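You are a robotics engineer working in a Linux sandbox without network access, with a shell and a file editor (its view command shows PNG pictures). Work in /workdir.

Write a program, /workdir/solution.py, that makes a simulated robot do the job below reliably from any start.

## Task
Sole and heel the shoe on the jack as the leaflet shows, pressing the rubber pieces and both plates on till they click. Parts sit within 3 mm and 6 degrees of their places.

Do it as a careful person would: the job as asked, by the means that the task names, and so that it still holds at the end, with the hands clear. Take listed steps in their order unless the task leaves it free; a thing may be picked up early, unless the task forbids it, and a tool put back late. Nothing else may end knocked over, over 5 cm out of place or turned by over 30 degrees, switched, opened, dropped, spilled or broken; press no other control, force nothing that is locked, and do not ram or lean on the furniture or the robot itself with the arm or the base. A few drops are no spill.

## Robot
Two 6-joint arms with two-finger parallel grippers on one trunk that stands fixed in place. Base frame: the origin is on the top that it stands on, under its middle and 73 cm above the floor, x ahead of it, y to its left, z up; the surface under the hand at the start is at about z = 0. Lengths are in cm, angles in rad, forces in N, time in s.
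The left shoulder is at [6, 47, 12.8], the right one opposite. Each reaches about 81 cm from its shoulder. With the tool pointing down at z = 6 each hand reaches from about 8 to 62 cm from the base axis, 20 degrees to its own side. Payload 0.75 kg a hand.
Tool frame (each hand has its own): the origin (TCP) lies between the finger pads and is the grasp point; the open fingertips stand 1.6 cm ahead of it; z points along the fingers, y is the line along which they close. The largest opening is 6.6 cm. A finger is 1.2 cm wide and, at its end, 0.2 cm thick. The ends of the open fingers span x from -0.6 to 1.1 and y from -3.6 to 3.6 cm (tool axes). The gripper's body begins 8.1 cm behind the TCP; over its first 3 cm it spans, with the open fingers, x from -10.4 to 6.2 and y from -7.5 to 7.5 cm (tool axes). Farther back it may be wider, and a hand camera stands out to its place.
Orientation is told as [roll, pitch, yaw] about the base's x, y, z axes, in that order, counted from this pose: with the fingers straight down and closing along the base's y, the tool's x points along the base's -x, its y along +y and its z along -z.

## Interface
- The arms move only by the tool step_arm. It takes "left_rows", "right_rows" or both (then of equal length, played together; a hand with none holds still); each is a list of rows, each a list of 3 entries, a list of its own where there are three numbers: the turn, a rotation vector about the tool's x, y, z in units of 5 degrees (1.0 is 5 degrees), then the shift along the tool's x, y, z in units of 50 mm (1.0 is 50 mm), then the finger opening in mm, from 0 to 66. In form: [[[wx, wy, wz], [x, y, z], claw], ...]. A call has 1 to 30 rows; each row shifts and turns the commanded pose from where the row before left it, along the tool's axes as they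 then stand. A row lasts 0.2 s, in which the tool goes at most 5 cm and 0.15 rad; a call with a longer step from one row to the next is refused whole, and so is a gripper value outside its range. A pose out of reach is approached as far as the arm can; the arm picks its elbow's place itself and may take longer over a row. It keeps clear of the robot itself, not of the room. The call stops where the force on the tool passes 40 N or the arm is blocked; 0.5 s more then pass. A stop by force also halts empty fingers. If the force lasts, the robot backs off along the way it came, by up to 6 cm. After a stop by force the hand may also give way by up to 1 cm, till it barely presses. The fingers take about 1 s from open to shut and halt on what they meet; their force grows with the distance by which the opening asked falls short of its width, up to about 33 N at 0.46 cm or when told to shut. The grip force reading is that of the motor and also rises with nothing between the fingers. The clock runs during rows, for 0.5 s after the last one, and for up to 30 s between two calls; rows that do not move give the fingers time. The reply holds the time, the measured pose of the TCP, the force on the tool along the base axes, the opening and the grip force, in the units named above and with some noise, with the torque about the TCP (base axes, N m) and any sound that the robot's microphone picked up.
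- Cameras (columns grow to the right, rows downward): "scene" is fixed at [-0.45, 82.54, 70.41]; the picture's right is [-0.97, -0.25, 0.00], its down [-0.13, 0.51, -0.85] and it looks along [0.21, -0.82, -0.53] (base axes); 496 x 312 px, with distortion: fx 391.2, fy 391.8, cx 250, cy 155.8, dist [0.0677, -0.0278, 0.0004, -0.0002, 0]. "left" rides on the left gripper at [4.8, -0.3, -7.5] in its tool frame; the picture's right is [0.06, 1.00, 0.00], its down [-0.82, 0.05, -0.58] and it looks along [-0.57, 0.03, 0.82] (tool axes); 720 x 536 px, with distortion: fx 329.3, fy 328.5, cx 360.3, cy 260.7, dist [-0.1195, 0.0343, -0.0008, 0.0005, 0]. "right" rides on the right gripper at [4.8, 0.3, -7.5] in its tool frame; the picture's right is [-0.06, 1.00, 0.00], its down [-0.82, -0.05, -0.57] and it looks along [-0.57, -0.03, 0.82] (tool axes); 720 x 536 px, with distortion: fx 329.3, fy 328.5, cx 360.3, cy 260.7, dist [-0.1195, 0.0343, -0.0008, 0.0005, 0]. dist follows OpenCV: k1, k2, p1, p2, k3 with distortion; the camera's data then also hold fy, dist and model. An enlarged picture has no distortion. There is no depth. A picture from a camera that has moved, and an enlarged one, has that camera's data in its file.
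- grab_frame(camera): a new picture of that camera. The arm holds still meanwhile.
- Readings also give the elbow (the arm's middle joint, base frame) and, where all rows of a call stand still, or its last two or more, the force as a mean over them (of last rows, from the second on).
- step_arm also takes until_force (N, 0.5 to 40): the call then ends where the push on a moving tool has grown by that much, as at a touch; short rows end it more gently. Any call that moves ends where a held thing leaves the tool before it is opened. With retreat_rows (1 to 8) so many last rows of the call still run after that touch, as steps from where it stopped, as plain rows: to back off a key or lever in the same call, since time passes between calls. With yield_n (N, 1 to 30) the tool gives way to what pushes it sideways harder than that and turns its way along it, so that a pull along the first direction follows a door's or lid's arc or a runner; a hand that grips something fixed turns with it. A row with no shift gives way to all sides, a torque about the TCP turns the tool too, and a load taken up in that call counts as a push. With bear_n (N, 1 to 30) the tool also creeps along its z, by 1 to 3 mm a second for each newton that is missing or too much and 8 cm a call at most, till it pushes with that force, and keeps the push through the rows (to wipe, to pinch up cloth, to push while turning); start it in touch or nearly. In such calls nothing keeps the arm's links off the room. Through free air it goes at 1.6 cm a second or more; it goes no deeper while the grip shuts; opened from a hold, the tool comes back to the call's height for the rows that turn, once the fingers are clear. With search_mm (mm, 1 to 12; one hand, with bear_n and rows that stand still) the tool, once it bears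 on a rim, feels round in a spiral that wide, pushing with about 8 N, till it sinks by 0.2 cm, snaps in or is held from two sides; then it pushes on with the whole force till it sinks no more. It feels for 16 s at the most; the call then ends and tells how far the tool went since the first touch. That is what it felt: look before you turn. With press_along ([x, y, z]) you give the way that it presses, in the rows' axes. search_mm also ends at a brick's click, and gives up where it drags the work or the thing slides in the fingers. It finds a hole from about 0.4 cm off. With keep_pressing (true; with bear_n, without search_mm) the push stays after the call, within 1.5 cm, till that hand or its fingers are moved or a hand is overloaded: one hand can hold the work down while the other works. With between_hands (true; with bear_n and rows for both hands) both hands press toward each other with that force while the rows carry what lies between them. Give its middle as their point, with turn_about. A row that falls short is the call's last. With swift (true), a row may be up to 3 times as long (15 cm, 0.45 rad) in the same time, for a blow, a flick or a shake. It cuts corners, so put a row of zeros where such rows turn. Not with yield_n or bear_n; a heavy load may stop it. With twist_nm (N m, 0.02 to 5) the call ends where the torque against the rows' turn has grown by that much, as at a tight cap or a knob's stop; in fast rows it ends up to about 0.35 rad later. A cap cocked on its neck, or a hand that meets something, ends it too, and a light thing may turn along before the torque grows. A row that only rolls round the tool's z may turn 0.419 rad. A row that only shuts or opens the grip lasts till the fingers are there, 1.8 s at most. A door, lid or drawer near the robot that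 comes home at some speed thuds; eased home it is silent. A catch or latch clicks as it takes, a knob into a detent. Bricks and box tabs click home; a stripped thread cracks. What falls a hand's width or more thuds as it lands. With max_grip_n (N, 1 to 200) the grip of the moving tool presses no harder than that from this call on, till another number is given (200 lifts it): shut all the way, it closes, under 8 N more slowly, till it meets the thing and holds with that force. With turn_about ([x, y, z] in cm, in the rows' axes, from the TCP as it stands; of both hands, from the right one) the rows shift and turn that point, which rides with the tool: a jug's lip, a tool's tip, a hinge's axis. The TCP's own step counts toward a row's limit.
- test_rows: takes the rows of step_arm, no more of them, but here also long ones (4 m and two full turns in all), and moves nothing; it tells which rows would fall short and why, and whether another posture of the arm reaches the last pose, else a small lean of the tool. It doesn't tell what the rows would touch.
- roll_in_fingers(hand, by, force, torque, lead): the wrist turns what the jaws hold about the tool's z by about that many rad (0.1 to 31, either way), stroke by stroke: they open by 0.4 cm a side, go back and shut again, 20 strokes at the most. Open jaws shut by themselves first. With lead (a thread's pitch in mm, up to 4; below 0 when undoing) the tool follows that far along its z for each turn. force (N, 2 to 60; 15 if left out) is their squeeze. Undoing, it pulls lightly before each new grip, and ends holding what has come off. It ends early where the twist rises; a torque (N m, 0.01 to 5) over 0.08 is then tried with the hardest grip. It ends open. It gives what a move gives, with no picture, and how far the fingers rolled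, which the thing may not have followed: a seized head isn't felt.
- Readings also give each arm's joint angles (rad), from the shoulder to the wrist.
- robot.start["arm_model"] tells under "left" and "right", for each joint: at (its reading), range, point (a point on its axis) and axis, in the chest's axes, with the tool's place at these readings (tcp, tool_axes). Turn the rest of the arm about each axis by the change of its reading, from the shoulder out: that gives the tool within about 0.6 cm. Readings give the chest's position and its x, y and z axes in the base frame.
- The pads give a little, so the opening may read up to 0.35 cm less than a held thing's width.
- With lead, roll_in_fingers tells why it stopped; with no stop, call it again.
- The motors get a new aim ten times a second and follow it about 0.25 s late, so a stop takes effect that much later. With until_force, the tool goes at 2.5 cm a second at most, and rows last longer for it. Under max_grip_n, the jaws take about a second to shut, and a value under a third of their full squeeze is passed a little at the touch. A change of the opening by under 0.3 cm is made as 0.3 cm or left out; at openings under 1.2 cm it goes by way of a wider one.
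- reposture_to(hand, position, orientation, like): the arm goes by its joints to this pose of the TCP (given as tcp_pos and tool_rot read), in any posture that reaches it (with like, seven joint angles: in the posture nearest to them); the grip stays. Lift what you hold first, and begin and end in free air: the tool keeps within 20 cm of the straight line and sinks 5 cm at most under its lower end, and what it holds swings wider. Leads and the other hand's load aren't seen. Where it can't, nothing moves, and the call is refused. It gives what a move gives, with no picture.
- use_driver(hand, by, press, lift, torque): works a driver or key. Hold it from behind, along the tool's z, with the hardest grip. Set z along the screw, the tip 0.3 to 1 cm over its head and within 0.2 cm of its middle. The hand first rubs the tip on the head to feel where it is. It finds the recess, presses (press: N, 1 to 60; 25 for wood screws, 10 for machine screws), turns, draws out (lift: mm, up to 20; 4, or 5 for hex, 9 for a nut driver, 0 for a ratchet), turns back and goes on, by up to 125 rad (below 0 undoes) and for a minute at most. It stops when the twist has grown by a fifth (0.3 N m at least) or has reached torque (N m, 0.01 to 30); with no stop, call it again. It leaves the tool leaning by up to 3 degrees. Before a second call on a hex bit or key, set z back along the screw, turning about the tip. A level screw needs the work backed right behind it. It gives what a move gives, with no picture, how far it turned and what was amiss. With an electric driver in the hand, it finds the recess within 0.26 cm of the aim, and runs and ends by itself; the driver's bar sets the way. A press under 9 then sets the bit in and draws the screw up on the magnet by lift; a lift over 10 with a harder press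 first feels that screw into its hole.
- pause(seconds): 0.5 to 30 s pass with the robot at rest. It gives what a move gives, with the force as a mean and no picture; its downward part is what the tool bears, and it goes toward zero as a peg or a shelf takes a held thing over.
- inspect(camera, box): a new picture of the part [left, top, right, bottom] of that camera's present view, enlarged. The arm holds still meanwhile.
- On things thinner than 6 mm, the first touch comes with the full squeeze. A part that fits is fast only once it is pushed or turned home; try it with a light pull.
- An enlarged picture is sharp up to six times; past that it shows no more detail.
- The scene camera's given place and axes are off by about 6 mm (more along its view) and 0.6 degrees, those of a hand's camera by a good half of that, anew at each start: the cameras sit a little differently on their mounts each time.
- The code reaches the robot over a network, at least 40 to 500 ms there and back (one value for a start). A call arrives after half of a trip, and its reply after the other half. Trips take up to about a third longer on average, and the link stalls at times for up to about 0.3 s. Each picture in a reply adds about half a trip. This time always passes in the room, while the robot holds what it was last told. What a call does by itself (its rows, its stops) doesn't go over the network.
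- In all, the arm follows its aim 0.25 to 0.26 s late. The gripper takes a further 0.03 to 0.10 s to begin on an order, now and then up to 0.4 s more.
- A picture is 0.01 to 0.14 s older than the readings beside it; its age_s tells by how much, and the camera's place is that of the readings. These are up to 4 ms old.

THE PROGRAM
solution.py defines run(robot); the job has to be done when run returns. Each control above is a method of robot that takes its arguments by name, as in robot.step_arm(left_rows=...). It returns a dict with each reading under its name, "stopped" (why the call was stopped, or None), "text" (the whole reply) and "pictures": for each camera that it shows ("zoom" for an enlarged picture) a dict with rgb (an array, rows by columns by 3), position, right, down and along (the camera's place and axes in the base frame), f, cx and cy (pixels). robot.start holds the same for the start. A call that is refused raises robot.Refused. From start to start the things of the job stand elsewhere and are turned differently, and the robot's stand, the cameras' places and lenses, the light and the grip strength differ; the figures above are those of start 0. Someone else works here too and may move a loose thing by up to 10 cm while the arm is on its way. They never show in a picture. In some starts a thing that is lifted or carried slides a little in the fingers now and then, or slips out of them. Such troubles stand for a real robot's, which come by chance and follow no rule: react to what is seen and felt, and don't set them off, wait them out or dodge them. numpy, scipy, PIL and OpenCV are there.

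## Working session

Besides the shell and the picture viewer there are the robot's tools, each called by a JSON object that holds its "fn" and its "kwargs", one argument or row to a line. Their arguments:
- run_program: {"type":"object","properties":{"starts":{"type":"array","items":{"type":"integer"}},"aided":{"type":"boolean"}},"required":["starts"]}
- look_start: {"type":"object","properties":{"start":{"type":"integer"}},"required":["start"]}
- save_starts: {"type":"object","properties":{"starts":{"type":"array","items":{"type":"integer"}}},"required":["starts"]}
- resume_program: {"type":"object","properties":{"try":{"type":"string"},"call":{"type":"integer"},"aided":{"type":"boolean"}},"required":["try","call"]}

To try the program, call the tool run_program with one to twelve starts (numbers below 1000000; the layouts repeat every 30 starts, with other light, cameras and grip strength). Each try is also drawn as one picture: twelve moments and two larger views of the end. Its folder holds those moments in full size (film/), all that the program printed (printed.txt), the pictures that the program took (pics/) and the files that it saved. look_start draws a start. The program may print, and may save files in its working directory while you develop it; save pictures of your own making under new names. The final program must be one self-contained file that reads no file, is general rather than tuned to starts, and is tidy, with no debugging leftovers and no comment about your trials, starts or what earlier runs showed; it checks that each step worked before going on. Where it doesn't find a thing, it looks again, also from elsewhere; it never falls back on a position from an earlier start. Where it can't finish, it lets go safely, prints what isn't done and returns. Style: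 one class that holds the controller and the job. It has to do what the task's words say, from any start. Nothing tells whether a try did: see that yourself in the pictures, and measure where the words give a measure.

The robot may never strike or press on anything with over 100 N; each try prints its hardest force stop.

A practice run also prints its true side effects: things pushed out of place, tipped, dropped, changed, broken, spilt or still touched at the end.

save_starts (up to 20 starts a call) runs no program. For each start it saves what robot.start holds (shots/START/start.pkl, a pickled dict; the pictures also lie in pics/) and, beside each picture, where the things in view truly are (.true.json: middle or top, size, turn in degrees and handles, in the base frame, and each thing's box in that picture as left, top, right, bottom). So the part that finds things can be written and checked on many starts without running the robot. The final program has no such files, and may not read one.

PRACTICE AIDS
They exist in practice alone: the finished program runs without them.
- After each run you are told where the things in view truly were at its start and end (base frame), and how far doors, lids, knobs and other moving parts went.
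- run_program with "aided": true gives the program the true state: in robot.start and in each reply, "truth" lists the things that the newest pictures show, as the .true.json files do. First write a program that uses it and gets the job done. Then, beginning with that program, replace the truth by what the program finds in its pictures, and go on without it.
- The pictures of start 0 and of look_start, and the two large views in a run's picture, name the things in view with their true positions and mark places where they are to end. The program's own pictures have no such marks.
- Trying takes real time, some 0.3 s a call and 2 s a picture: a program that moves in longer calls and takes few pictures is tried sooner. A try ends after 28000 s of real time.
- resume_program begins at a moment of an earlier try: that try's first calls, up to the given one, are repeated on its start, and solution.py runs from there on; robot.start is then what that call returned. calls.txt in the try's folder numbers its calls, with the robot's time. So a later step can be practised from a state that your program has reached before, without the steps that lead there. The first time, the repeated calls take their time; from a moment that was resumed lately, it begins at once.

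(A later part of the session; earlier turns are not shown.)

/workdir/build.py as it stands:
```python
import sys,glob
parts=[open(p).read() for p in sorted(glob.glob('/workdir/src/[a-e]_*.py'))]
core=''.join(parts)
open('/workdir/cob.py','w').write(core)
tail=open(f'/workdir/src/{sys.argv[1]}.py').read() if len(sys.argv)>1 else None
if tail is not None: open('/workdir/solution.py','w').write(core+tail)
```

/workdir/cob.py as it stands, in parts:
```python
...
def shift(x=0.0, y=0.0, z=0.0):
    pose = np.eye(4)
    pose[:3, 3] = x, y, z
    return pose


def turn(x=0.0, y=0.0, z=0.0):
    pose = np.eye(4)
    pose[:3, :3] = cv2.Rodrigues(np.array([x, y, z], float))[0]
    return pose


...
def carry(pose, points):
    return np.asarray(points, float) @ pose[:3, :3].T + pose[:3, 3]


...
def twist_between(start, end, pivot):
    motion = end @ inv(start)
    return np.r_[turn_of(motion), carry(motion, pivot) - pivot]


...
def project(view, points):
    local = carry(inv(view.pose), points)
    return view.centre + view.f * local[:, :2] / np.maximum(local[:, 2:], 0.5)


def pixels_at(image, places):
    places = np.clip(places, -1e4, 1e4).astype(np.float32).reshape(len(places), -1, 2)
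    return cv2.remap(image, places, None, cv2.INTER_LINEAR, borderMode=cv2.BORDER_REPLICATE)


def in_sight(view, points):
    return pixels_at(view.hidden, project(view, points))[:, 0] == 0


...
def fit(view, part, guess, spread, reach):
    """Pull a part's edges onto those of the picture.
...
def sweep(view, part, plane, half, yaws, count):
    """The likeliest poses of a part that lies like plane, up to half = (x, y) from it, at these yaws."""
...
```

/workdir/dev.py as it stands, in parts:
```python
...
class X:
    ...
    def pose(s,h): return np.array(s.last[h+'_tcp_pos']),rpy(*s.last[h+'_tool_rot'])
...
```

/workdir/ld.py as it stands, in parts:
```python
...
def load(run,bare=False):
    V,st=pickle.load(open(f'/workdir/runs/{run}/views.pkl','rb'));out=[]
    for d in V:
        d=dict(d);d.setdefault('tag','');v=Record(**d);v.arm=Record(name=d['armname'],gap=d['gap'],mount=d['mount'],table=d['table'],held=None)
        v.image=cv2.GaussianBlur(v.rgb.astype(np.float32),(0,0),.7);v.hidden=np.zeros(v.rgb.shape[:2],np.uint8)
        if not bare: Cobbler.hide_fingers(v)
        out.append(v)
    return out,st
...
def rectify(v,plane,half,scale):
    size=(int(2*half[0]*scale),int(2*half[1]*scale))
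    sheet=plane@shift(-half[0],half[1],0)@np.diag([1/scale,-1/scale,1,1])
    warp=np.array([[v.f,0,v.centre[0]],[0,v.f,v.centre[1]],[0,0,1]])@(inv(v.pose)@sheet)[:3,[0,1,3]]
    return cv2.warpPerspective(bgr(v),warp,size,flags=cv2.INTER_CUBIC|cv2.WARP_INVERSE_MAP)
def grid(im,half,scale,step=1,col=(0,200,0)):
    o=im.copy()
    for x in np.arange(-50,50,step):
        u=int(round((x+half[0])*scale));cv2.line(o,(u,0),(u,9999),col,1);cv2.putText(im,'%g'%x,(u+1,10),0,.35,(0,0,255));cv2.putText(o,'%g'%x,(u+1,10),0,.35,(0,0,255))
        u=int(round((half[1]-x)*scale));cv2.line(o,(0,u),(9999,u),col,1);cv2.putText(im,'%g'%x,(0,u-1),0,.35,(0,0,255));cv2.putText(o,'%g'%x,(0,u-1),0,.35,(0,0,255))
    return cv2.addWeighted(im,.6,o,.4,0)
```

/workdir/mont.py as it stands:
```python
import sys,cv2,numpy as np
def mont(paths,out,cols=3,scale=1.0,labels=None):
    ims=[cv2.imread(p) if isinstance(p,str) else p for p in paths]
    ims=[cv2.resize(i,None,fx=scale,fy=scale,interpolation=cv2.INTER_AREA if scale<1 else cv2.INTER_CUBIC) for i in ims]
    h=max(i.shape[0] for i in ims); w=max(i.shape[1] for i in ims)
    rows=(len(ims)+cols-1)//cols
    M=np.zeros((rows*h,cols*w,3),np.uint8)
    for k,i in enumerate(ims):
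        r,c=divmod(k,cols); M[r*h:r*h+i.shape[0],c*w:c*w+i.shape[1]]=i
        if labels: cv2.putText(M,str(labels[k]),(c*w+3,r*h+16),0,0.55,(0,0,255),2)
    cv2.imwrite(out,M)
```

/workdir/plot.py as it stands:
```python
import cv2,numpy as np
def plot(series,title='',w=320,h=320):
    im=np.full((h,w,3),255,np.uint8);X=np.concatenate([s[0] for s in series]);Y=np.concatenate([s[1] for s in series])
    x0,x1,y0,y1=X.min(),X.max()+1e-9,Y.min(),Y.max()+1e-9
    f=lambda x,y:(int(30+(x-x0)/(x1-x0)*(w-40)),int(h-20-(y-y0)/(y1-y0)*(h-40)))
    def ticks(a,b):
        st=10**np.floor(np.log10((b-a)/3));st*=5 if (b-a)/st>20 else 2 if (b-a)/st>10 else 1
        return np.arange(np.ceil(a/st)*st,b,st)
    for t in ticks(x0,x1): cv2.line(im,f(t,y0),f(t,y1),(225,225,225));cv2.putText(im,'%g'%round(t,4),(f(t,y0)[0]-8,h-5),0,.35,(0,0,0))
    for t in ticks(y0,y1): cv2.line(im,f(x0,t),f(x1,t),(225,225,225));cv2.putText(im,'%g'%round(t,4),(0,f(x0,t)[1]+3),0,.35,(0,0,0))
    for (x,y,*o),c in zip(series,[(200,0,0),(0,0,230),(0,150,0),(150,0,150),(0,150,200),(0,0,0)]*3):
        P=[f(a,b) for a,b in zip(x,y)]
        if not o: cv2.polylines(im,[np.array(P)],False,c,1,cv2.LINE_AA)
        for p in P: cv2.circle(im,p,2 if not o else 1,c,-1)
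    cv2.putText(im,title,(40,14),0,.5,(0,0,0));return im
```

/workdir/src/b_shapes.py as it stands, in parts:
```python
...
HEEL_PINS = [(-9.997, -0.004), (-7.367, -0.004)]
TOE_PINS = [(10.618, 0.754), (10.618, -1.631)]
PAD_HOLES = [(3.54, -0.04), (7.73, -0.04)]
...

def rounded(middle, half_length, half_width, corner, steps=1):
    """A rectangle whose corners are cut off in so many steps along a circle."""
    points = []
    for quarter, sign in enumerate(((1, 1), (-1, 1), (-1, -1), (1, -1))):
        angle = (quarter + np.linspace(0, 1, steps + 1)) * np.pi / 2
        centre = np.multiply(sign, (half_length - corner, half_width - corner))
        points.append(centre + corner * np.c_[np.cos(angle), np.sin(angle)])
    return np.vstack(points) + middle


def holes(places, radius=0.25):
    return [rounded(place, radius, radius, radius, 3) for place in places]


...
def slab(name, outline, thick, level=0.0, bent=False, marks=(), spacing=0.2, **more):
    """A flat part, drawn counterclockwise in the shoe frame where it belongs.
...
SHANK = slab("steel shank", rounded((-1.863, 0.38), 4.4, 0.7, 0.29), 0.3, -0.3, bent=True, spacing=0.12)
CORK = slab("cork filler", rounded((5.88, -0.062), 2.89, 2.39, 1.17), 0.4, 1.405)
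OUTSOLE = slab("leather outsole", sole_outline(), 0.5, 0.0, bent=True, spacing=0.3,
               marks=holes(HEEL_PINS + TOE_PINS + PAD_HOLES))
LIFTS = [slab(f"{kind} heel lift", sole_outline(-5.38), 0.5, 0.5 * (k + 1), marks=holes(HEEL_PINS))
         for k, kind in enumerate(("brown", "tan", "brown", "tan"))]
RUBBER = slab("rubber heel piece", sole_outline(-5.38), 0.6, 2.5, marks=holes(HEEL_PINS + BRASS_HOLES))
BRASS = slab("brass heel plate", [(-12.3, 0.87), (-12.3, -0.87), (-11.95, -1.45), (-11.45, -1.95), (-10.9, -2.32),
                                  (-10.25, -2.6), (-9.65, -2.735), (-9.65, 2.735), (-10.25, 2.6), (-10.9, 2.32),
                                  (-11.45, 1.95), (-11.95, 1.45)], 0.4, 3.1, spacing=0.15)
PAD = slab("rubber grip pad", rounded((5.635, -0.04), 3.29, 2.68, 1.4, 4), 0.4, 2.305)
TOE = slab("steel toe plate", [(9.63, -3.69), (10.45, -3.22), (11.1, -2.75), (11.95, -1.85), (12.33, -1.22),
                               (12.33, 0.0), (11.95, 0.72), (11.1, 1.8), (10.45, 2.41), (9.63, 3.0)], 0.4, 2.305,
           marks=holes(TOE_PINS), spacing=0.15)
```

View /workdir/v/a.png

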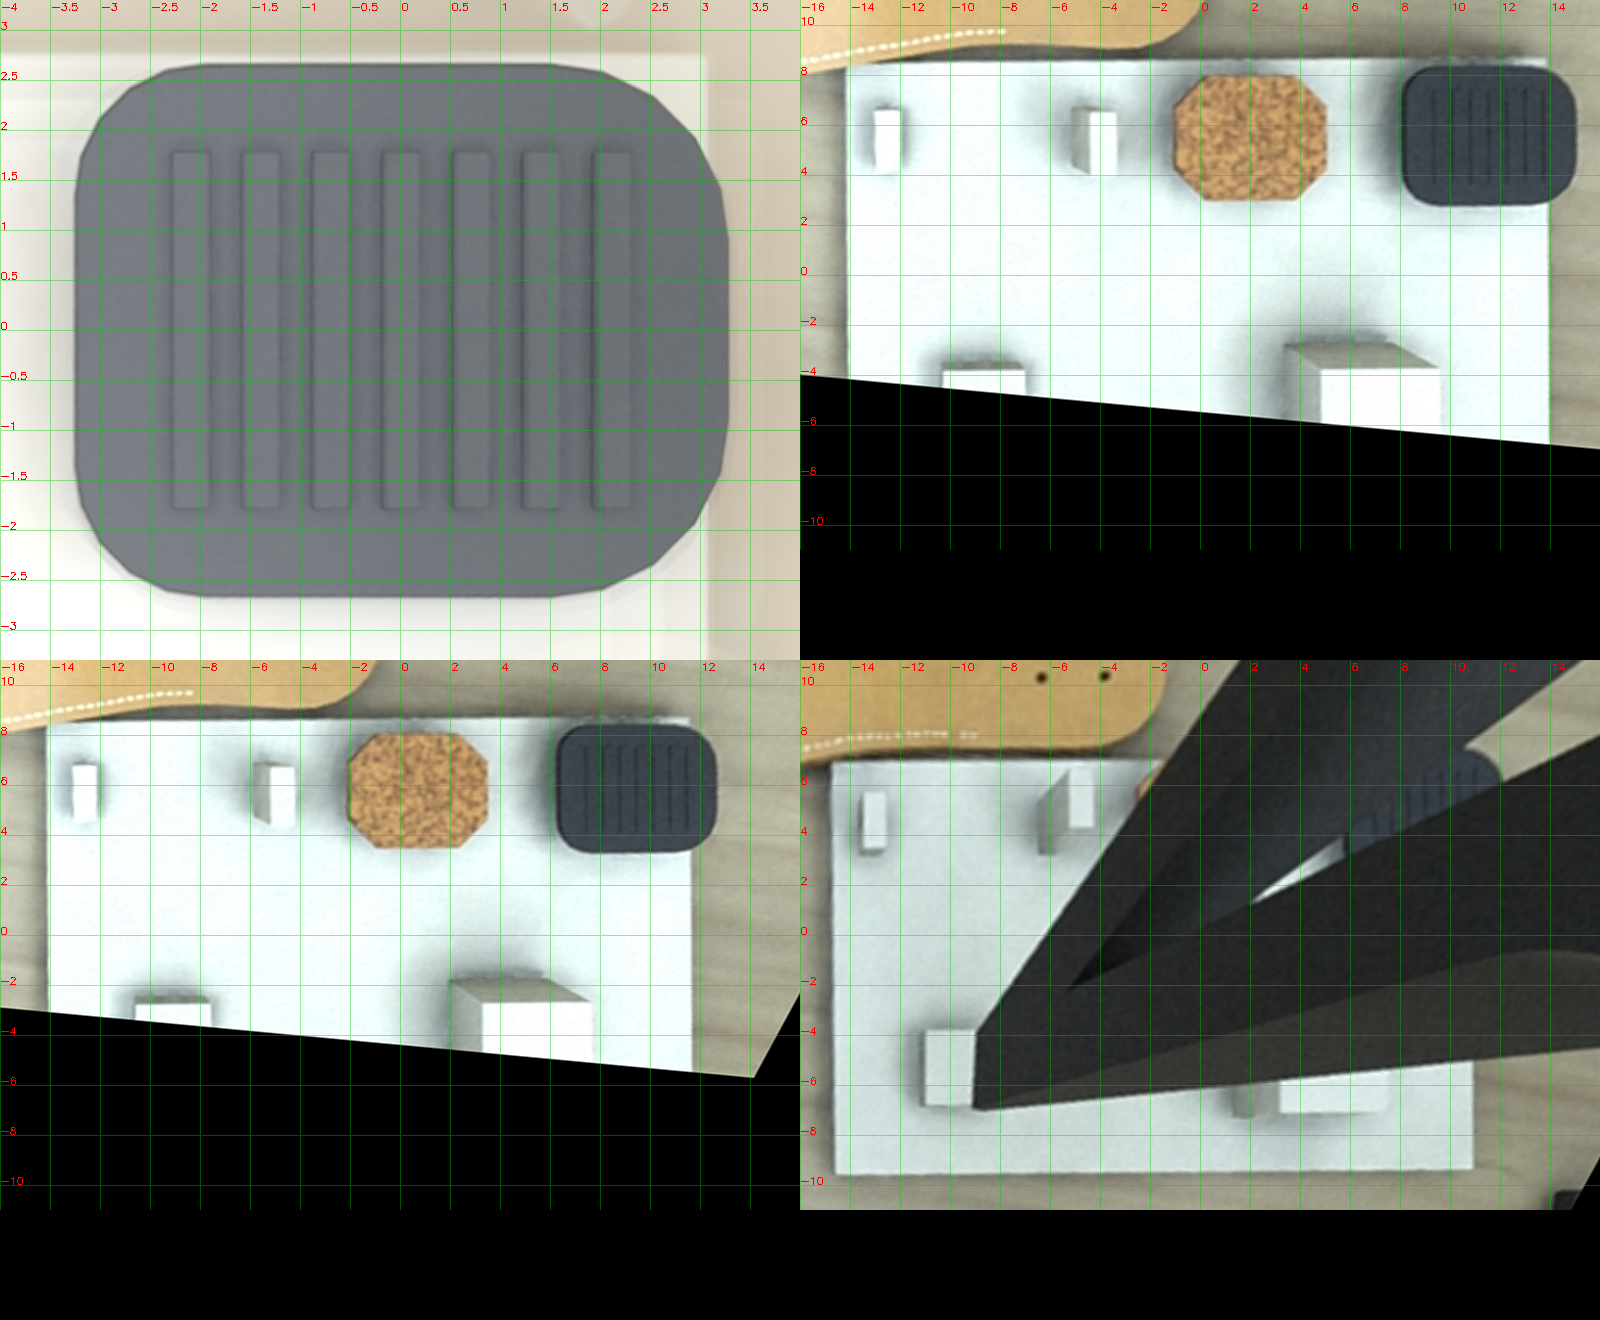

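```bash
cd /workdir; python - <<'E' 2>&1 | grep -v Warn
from ld import *
from mont import mont
BOARD=slab('board',rounded((0,0),14,9,0),.8,spacing=.4)
acc={1.8:[],3.6:[]}
for run in sorted(glob.glob('runs/015_start*')):
    V,st=load(run[5:]);tr={t['name']:t for v in V for t in v.truth or []}
    B=tr['sole parts board'];d=st['shoe'][:3,3]-[*tr['lasted shoe']['centre'][:2],13.35]
    for v in V:
        if v.tag=='survey' and v.arm.name=='left':
            g=shift(*d)@shift(*B['centre'][:2],0)@turn(z=np.radians(B['yaw']))
            f=fit(v,BOARD,g,[.01,.01,.03,1,1,.3],1.2)
            if f.seen>.55 and f.support>.55:
                print(run[-3:],v.n,'%.2f %.2f'%(f.seen,f.support),twist_between(g,f.pose,g[:3,3]))
                for z in acc:
                    im=rectify(v,f.pose@shift(z=z),(16,11),28).astype(float)
                    w=Record(**vars(v));w.rgb=np.dstack([255-v.hidden]*3);m=rectify(w,f.pose@shift(z=z),(16,11),28)[...,0]>250
                    g_=np.log(im.mean(2)+20);e=np.hypot(cv2.Sobel(g_,-1,1,0),cv2.Sobel(g_,-1,0,1))
                    acc[z].append(np.where(m,np.minimum(e,.12),np.nan))
I=[grid(np.dstack([np.nan_to_num(np.nanmean(a,0))*2000]*3).astype(np.uint8),(16,11),28,2) for a in acc.values()]
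mont(I,'v/a.png',2)
E
```

```text
t11 10 0.78 0.84 [ 0.001 -0.     0.008 -0.078 -0.011 -0.094]
t11 12 0.71 0.90 [-0.     0.012  0.009  0.103  0.08  -0.493]
t16 9 0.68 0.83 [-0.003  0.     0.002  0.131  0.022  0.006]
t16 12 0.83 0.94 [-0.     0.003  0.001 -0.586 -0.005 -0.046]
t18 10 0.72 0.79 [ 0.004 -0.004  0.009 -0.26  -0.027  0.044]
t18 12 0.70 0.99 [ 0.    -0.001  0.009 -0.132 -0.064  0.038]
t20 10 0.71 0.83 [ 0.001 -0.002 -0.012  0.295 -0.026  0.002]
t20 11 0.57 0.87 [-0.     0.001 -0.011  0.319 -0.043  0.027]
t20 12 0.74 0.97 [ 0.001 -0.004 -0.011  0.357 -0.046 -0.056]
rt3 10 0.64 0.86 [ 0.002  0.001  0.018 -0.749  0.203  0.03 ]
rt3 12 0.71 0.83 [-0.001  0.     0.019 -0.913 -0.184 -0.05 ]
t36 10 0.67 0.88 [-0.005  0.002  0.001 -0.141  0.153 -0.064]
t36 11 0.62 0.86 [-0.002  0.003  0.003 -0.21  -0.114  0.028]
t36 12 0.61 0.77 [-0.002  0.001  0.002 -0.238 -0.14  -0.146]
t47 10 0.77 0.90 [ 0.006 -0.005  0.008 -0.325  0.073  0.121]
t47 11 0.63 0.93 [-0.     0.     0.009 -0.396  0.05   0.018]
t47 12 0.62 0.98 [ 0.003 -0.001  0.009 -0.398 -0.117 -0.027]
rt5 10 0.75 0.93 [-0.005  0.002 -0.007  0.135 -0.028 -0.133]
rt5 11 0.69 0.86 [ 0.     0.001 -0.007  0.406 -0.108 -0.096]
rt5 12 0.71 0.82 [-0.001  0.008 -0.008  0.605  0.173 -0.217]
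rt8 9 0.84 0.83 [ 0.     0.002 -0.001 -0.073 -0.022 -0.066]
rt8 10 0.60 0.82 [ 0.001 -0.012 -0.002 -0.647  0.148 -0.433]
rt8 12 0.72 0.80 [ 0.017 -0.    -0.001 -0.623 -0.098 -0.398]
rt9 10 0.67 0.64 [ 0.002 -0.002 -0.     0.191 -0.179  0.025]
rt9 11 0.57 0.76 [-0.003 -0.001  0.     0.382 -0.055  0.433]
rt9 12 0.72 0.80 [-0.002 -0.002 -0.002  0.381  0.235  0.095]
```

View /workdir/v/a.png

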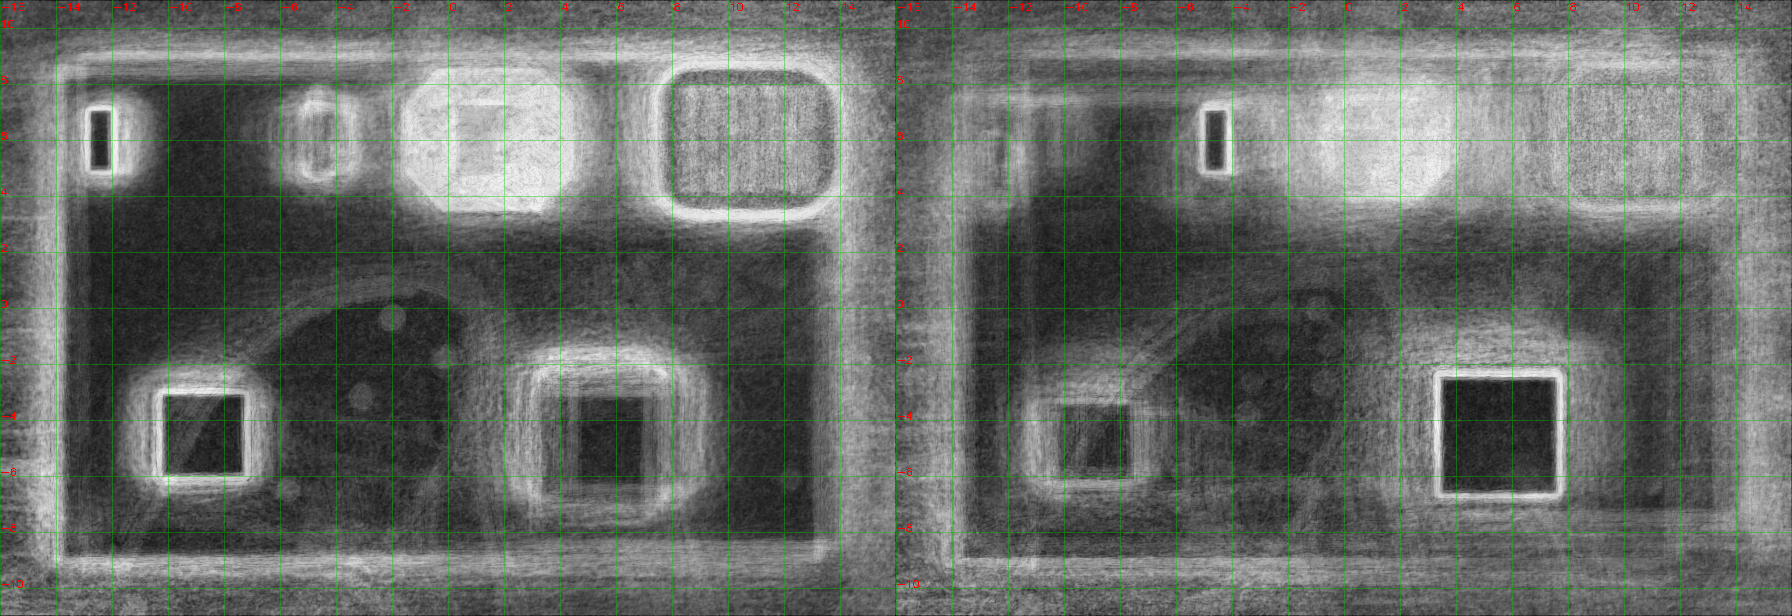

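```bash
cd /workdir; python - <<'E'
s=open('src/b_shapes.py').read()
s=s.replace('''def rounded(middle, half_length, half_width, corner, steps=1):
    """A rectangle whose corners are cut off in so many steps along a circle."""
    points = []
    for quarter, sign in enumerate(((1, 1), (-1, 1), (-1, -1), (1, -1))):
        angle''','''def rounded(middle, half_length, half_width, corner, steps=1, rear=None):
    """A rectangle whose corners are cut off in so many steps along a circle."""
    points = []
    radii = (corner, rear or corner, rear or corner, corner)
    for quarter, (sign, corner) in enumerate(zip(((1, 1), (-1, 1), (-1, -1), (1, -1)), radii)):
        angle''')
s=s.replace("rounded((5.635, -0.04), 3.29, 2.68, 1.4, 4)","rounded((5.635, -0.04), 3.29, 2.685, 1.8, 4, 1.37)")
s=s.replace("2.89, 2.39, 1.17)","2.895, 2.395, 1.19)")
s=s.replace("(-12.3, 0.87), (-12.3, -0.87), (-11.95, -1.45)","(-12.28, 0.87), (-12.28, -0.87), (-11.95, -1.43)").replace("(-11.95, 1.45)]","(-11.95, 1.43)]")
s=s.replace("""[(9.63, -3.69), (10.45, -3.22), (11.1, -2.75), (11.95, -1.85), (12.33, -1.22),
                               (12.33, 0.0), (11.95, 0.72), (11.1, 1.8), (10.45, 2.41), (9.63, 3.0)]""","""[(9.63, -3.72), (10.45, -3.25), (11.1, -2.77), (11.55, -2.32), (11.97, -1.85),
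                               (12.345, -1.22), (12.345, 0.0), (11.97, 0.73), (11.55, 1.29), (11.1, 1.82),
                               (10.45, 2.44), (9.63, 3.035)]""")
s=s.replace("marks=holes(HEEL_PINS))","marks=holes(HEEL_PINS, 0.28))")
s=s.replace("TOE_PINS = [(10.618, 0.754), (10.618, -1.631)]","TOE_PINS = [(10.618, 0.758), (10.618, -1.635)]")
open('src/b_shapes.py','w').write(s)
E
python build.py x_collect; python refine.py 2>&1 | grep -v Warn; cat > t.py <<'E'
from ld import *
from mont import mont
import plot
P={p.name:p for p in [SHANK,CORK,OUTSOLE,LIFTS[0],LIFTS[1],RUBBER,BRASS,PAD,TOE]}
def table(v):
    X=np.array([(x,y,0) for x in range(8,50,2) for y in range(-56,58,2)],float)
    ok=in_sight(v,X);c=pixels_at(v.image,project(v,X[ok]))[:,0]
    return np.median(c,0)
def code(c): l=np.log(c+8);return np.array([l[0]-l[1],l[2]-l[1],l[1]])
D={}
for run in sorted(glob.glob('runs/015_start*')):
    V,st=load(run[5:]);tr={(t['name'],tuple(t['centre'])):t for v in V for t in v.truth or []}
    d=st['shoe'][:3,3]-[*[t for t in tr.values() if t['name']=='lasted shoe'][0]['centre'][:2],13.35]
    print(run[-3:],np.array([code(table(v)) for v in V if v.tag=='survey']).round(2).tolist())
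    for v in V:
        if not v.tag: continue
        T=np.median([code(table(w)) for w in V if w.tag=='survey' and w.arm.name==v.arm.name],0)
        if v.tag=='survey': T[2]=code(table(v))[2]
        for t in tr.values():
            if t['name'] not in P or t['tilt']>16 or v.tag not in('survey',t['name']): continue
            p=P[t['name']];z=1.8 if p in (BRASS,PAD) else t['centre'][2]-p.thick/2
            if 0: continue
            plane=shift(*d)@shift(*t['centre'][:2],z)@turn(z=np.radians(t['yaw']))
            if p.name=='steel shank': plane=plane@turn(y=.23)
            if in_sight(v,carry(plane,p.rim)).mean()<.7: continue
            f=max([fit(v,p,g,[.1,.1,.1,.5,.5,.3],.5) for g in sweep(v,p,plane,(1.5,1.5),[0],2)],key=lambda r:r.support)
            if f.support<.6: continue
            X=carry(f.pose,p.inner);c=np.median(pixels_at(v.image,project(v,X[in_sight(v,X)]))[:,0],0)
            D.setdefault(p.name,[]).append(np.r_[code(c)-T,v.tag=='survey',c.max()])
for k,a in D.items():
    a=np.array(a);print(k,len(a),'med',np.median(a[:,:3],0),'lo',a[:,:3].min(0),'hi',a[:,:3].max(0),'sd',a[:,:3].std(0))
I=[plot.plot([(np.array(a)[:,0],np.array(a)[:,k],1) for a in D.values()],'',600,600) for k in(1,2)]
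mont(I,'v/a.png',2)
E
sed -i 's/z=1.8 if p in (BRASS,PAD) else/z=1.8 if p is BRASS or p is PAD else/' t.py; python t.py
```

```text
cork filler 26 scale err 0.0026 +- 0.0010 sup 0.93 rim mean -0.000 rms 0.003
brown heel lift 36 scale err 0.0037 +- 0.0006 sup 0.92 rim mean -0.000 rms 0.005
   hole [-0.001 -0.009  0.003]
   hole [-0.009 -0.009  0.   ]
rubber heel piece 36 scale err 0.0023 +- 0.0006 sup 0.91 rim mean -0.001 rms 0.005
   hole [-0.005 -0.004  0.011]
   hole [-0.001 -0.004  0.004]
   hole [-0.006 -0.002 -0.009]
   hole [-0.006 -0.008 -0.009]
brass heel plate 20 scale err 0.0025 +- 0.0018 sup 0.81 rim mean -0.003 rms 0.006
rubber grip pad 14 scale err 0.0053 +- 0.0014 sup 0.82 rim mean 0.002 rms 0.011
steel toe plate 35 scale err 0.0057 +- 0.0014 sup 0.78 rim mean 0.000 rms 0.005
   hole [-0.    -0.003  0.002]
   hole [-0.002 -0.     0.003]
t11 [[0.07000000029802322, -0.23000000417232513, 5.179999828338623], [0.07999999821186066, -0.20999999344348907, 5.25], [0.07000000029802322, -0.20000000298023224, 5.039999961853027], [0.07999999821186066, -0.20999999344348907, 5.139999866485596], [0.12999999523162842, -0.27000001072883606, 5.239999771118164], [0.12999999523162842, -0.28999999165534973, 5.110000133514404]]
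t16 [[0.12999999523162842, -0.18000000715255737, 5.070000171661377], [0.10999999940395355, -0.20000000298023224, 5.019999980926514], [0.10999999940395355, -0.20000000298023224, 5.190000057220459], [0.10000000149011612, -0.17000000178813934, 5.099999904632568], [0.09000000357627869, -0.1899999976158142, 5.110000133514404], [0.10000000149011612, -0.1899999976158142, 5.119999885559082]]
t18 [[0.10000000149011612, -0.1899999976158142, 5.21999979019165], [0.11999999731779099, -0.2199999988079071, 5.21999979019165], [0.15000000596046448, -0.20999999344348907, 5.170000076293945], [0.09000000357627869, -0.17000000178813934, 5.28000020980835], [0.10000000149011612, -0.23000000417232513, 5.070000171661377], [0.10000000149011612, -0.23000000417232513, 5.03000020980835]]
t20 [[0.05000000074505806, -0.11999999731779099, 4.96999979019165], [0.05999999865889549, -0.15000000596046448, 4.880000114440918], [0.05999999865889549, -0.11999999731779099, 4.960000038146973], [0.05000000074505806, -0.11999999731779099, 4.940000057220459], [0.07000000029802322, -0.1599999964237213, 5.079999923706055], [0.05999999865889549, -0.1599999964237213, 5.010000228881836]]
rt3 [[0.12999999523162842, -0.20999999344348907, 5.170000076293945], [0.12999999523162842, -0.20000000298023224, 5.090000152587891], [0.11999999731779099, -0.18000000715255737, 5.03000020980835], [0.15000000596046448, -0.20000000298023224, 5.03000020980835], [0.09000000357627869, -0.1599999964237213, 5.150000095367432], [0.10000000149011612, -0.17000000178813934, 5.090000152587891]]
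t36 [[0.07999999821186066, -0.14000000059604645, 4.96999979019165], [0.07999999821186066, -0.14000000059604645, 4.920000076293945], [0.05999999865889549, -0.10000000149011612, 5.050000190734863], [0.09000000357627869, -0.12999999523162842, 5.090000152587891], [0.05000000074505806, -0.12999999523162842, 5.050000190734863], [0.05999999865889549, -0.14000000059604645, 4.940000057220459]]
t47 [[0.009999999776482582, -0.10999999940395355, 5.119999885559082], [0.009999999776482582, -0.14000000059604645, 5.090000152587891], [0.019999999552965164, -0.11999999731779099, 5.340000152587891], [0.019999999552965164, -0.12999999523162842, 5.159999847412109], [0.07000000029802322, -0.17000000178813934, 5.070000171661377], [0.07999999821186066, -0.1899999976158142, 5.050000190734863]]
rt5 [[0.07000000029802322, -0.12999999523162842, 5.159999847412109], [0.07999999821186066, -0.14000000059604645, 5.099999904632568], [0.05999999865889549, -0.1599999964237213, 5.130000114440918], [0.07999999821186066, -0.1599999964237213, 5.150000095367432], [0.05000000074505806, -0.14000000059604645, 5.150000095367432], [0.05000000074505806, -0.15000000596046448, 5.21999979019165]]
rt8 [[0.03999999910593033, -0.12999999523162842, 4.980000019073486], [0.03999999910593033, -0.10999999940395355, 5.110000133514404], [0.03999999910593033, -0.12999999523162842, 5.019999980926514], [0.019999999552965164, -0.10999999940395355, 5.099999904632568], [0.029999999329447746, -0.15000000596046448, 5.300000190734863], [0.019999999552965164, -0.15000000596046448, 5.190000057220459]]
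rt9 [[0.10999999940395355, -0.23000000417232513, 5.099999904632568], [0.10999999940395355, -0.23000000417232513, 5.0], [0.11999999731779099, -0.1899999976158142, 5.170000076293945], [0.10999999940395355, -0.23000000417232513, 5.070000171661377], [0.11999999731779099, -0.2199999988079071, 5.03000020980835], [0.11999999731779099, -0.2199999988079071, 5.03000020980835]]
steel shank 15 med [-0.108  0.174  0.173] lo [-0.135  0.129 -0.145] hi [-0.054  0.202  0.487] sd [0.022 0.023 0.201]
cork filler 30 med [ 0.211 -0.22  -0.245] lo [ 0.199 -0.266 -0.518] hi [ 0.242 -0.197 -0.108] sd [0.013 0.016 0.107]
rubber grip pad 29 med [-0.123  0.217 -0.991] lo [-0.138  0.196 -1.194] hi [-0.112  0.237 -0.849] sd [0.007 0.009 0.093]
tan heel lift 33 med [ 0.133 -0.201  0.043] lo [ 0.073 -0.258 -0.07 ] hi [ 0.148 -0.103  0.198] sd [0.014 0.033 0.06 ]
brown heel lift 55 med [ 0.159  0.018 -0.447] lo [ 0.115 -0.035 -0.807] hi [ 0.207  0.061 -0.306] sd [0.019 0.019 0.078]
rubber heel piece 33 med [-0.107  0.211 -0.79 ] lo [-0.132  0.187 -1.061] hi [-0.089  0.229 -0.532] sd [0.009 0.009 0.103]
brass heel plate 39 med [ 0.128 -0.801  0.028] lo [-0.106 -0.903 -0.579] hi [ 0.207 -0.037  0.46 ] sd [0.085 0.217 0.251]
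steel toe plate 31 med [-0.103  0.191  0.183] lo [-0.119  0.122 -0.383] hi [-0.05   0.23   0.516] sd [0.017 0.027 0.213]
leather outsole 16 med [ 0.129 -0.219  0.002] lo [ 0.111 -0.274 -0.176] hi [ 0.147 -0.147  0.114] sd [0.01  0.034 0.073]
```

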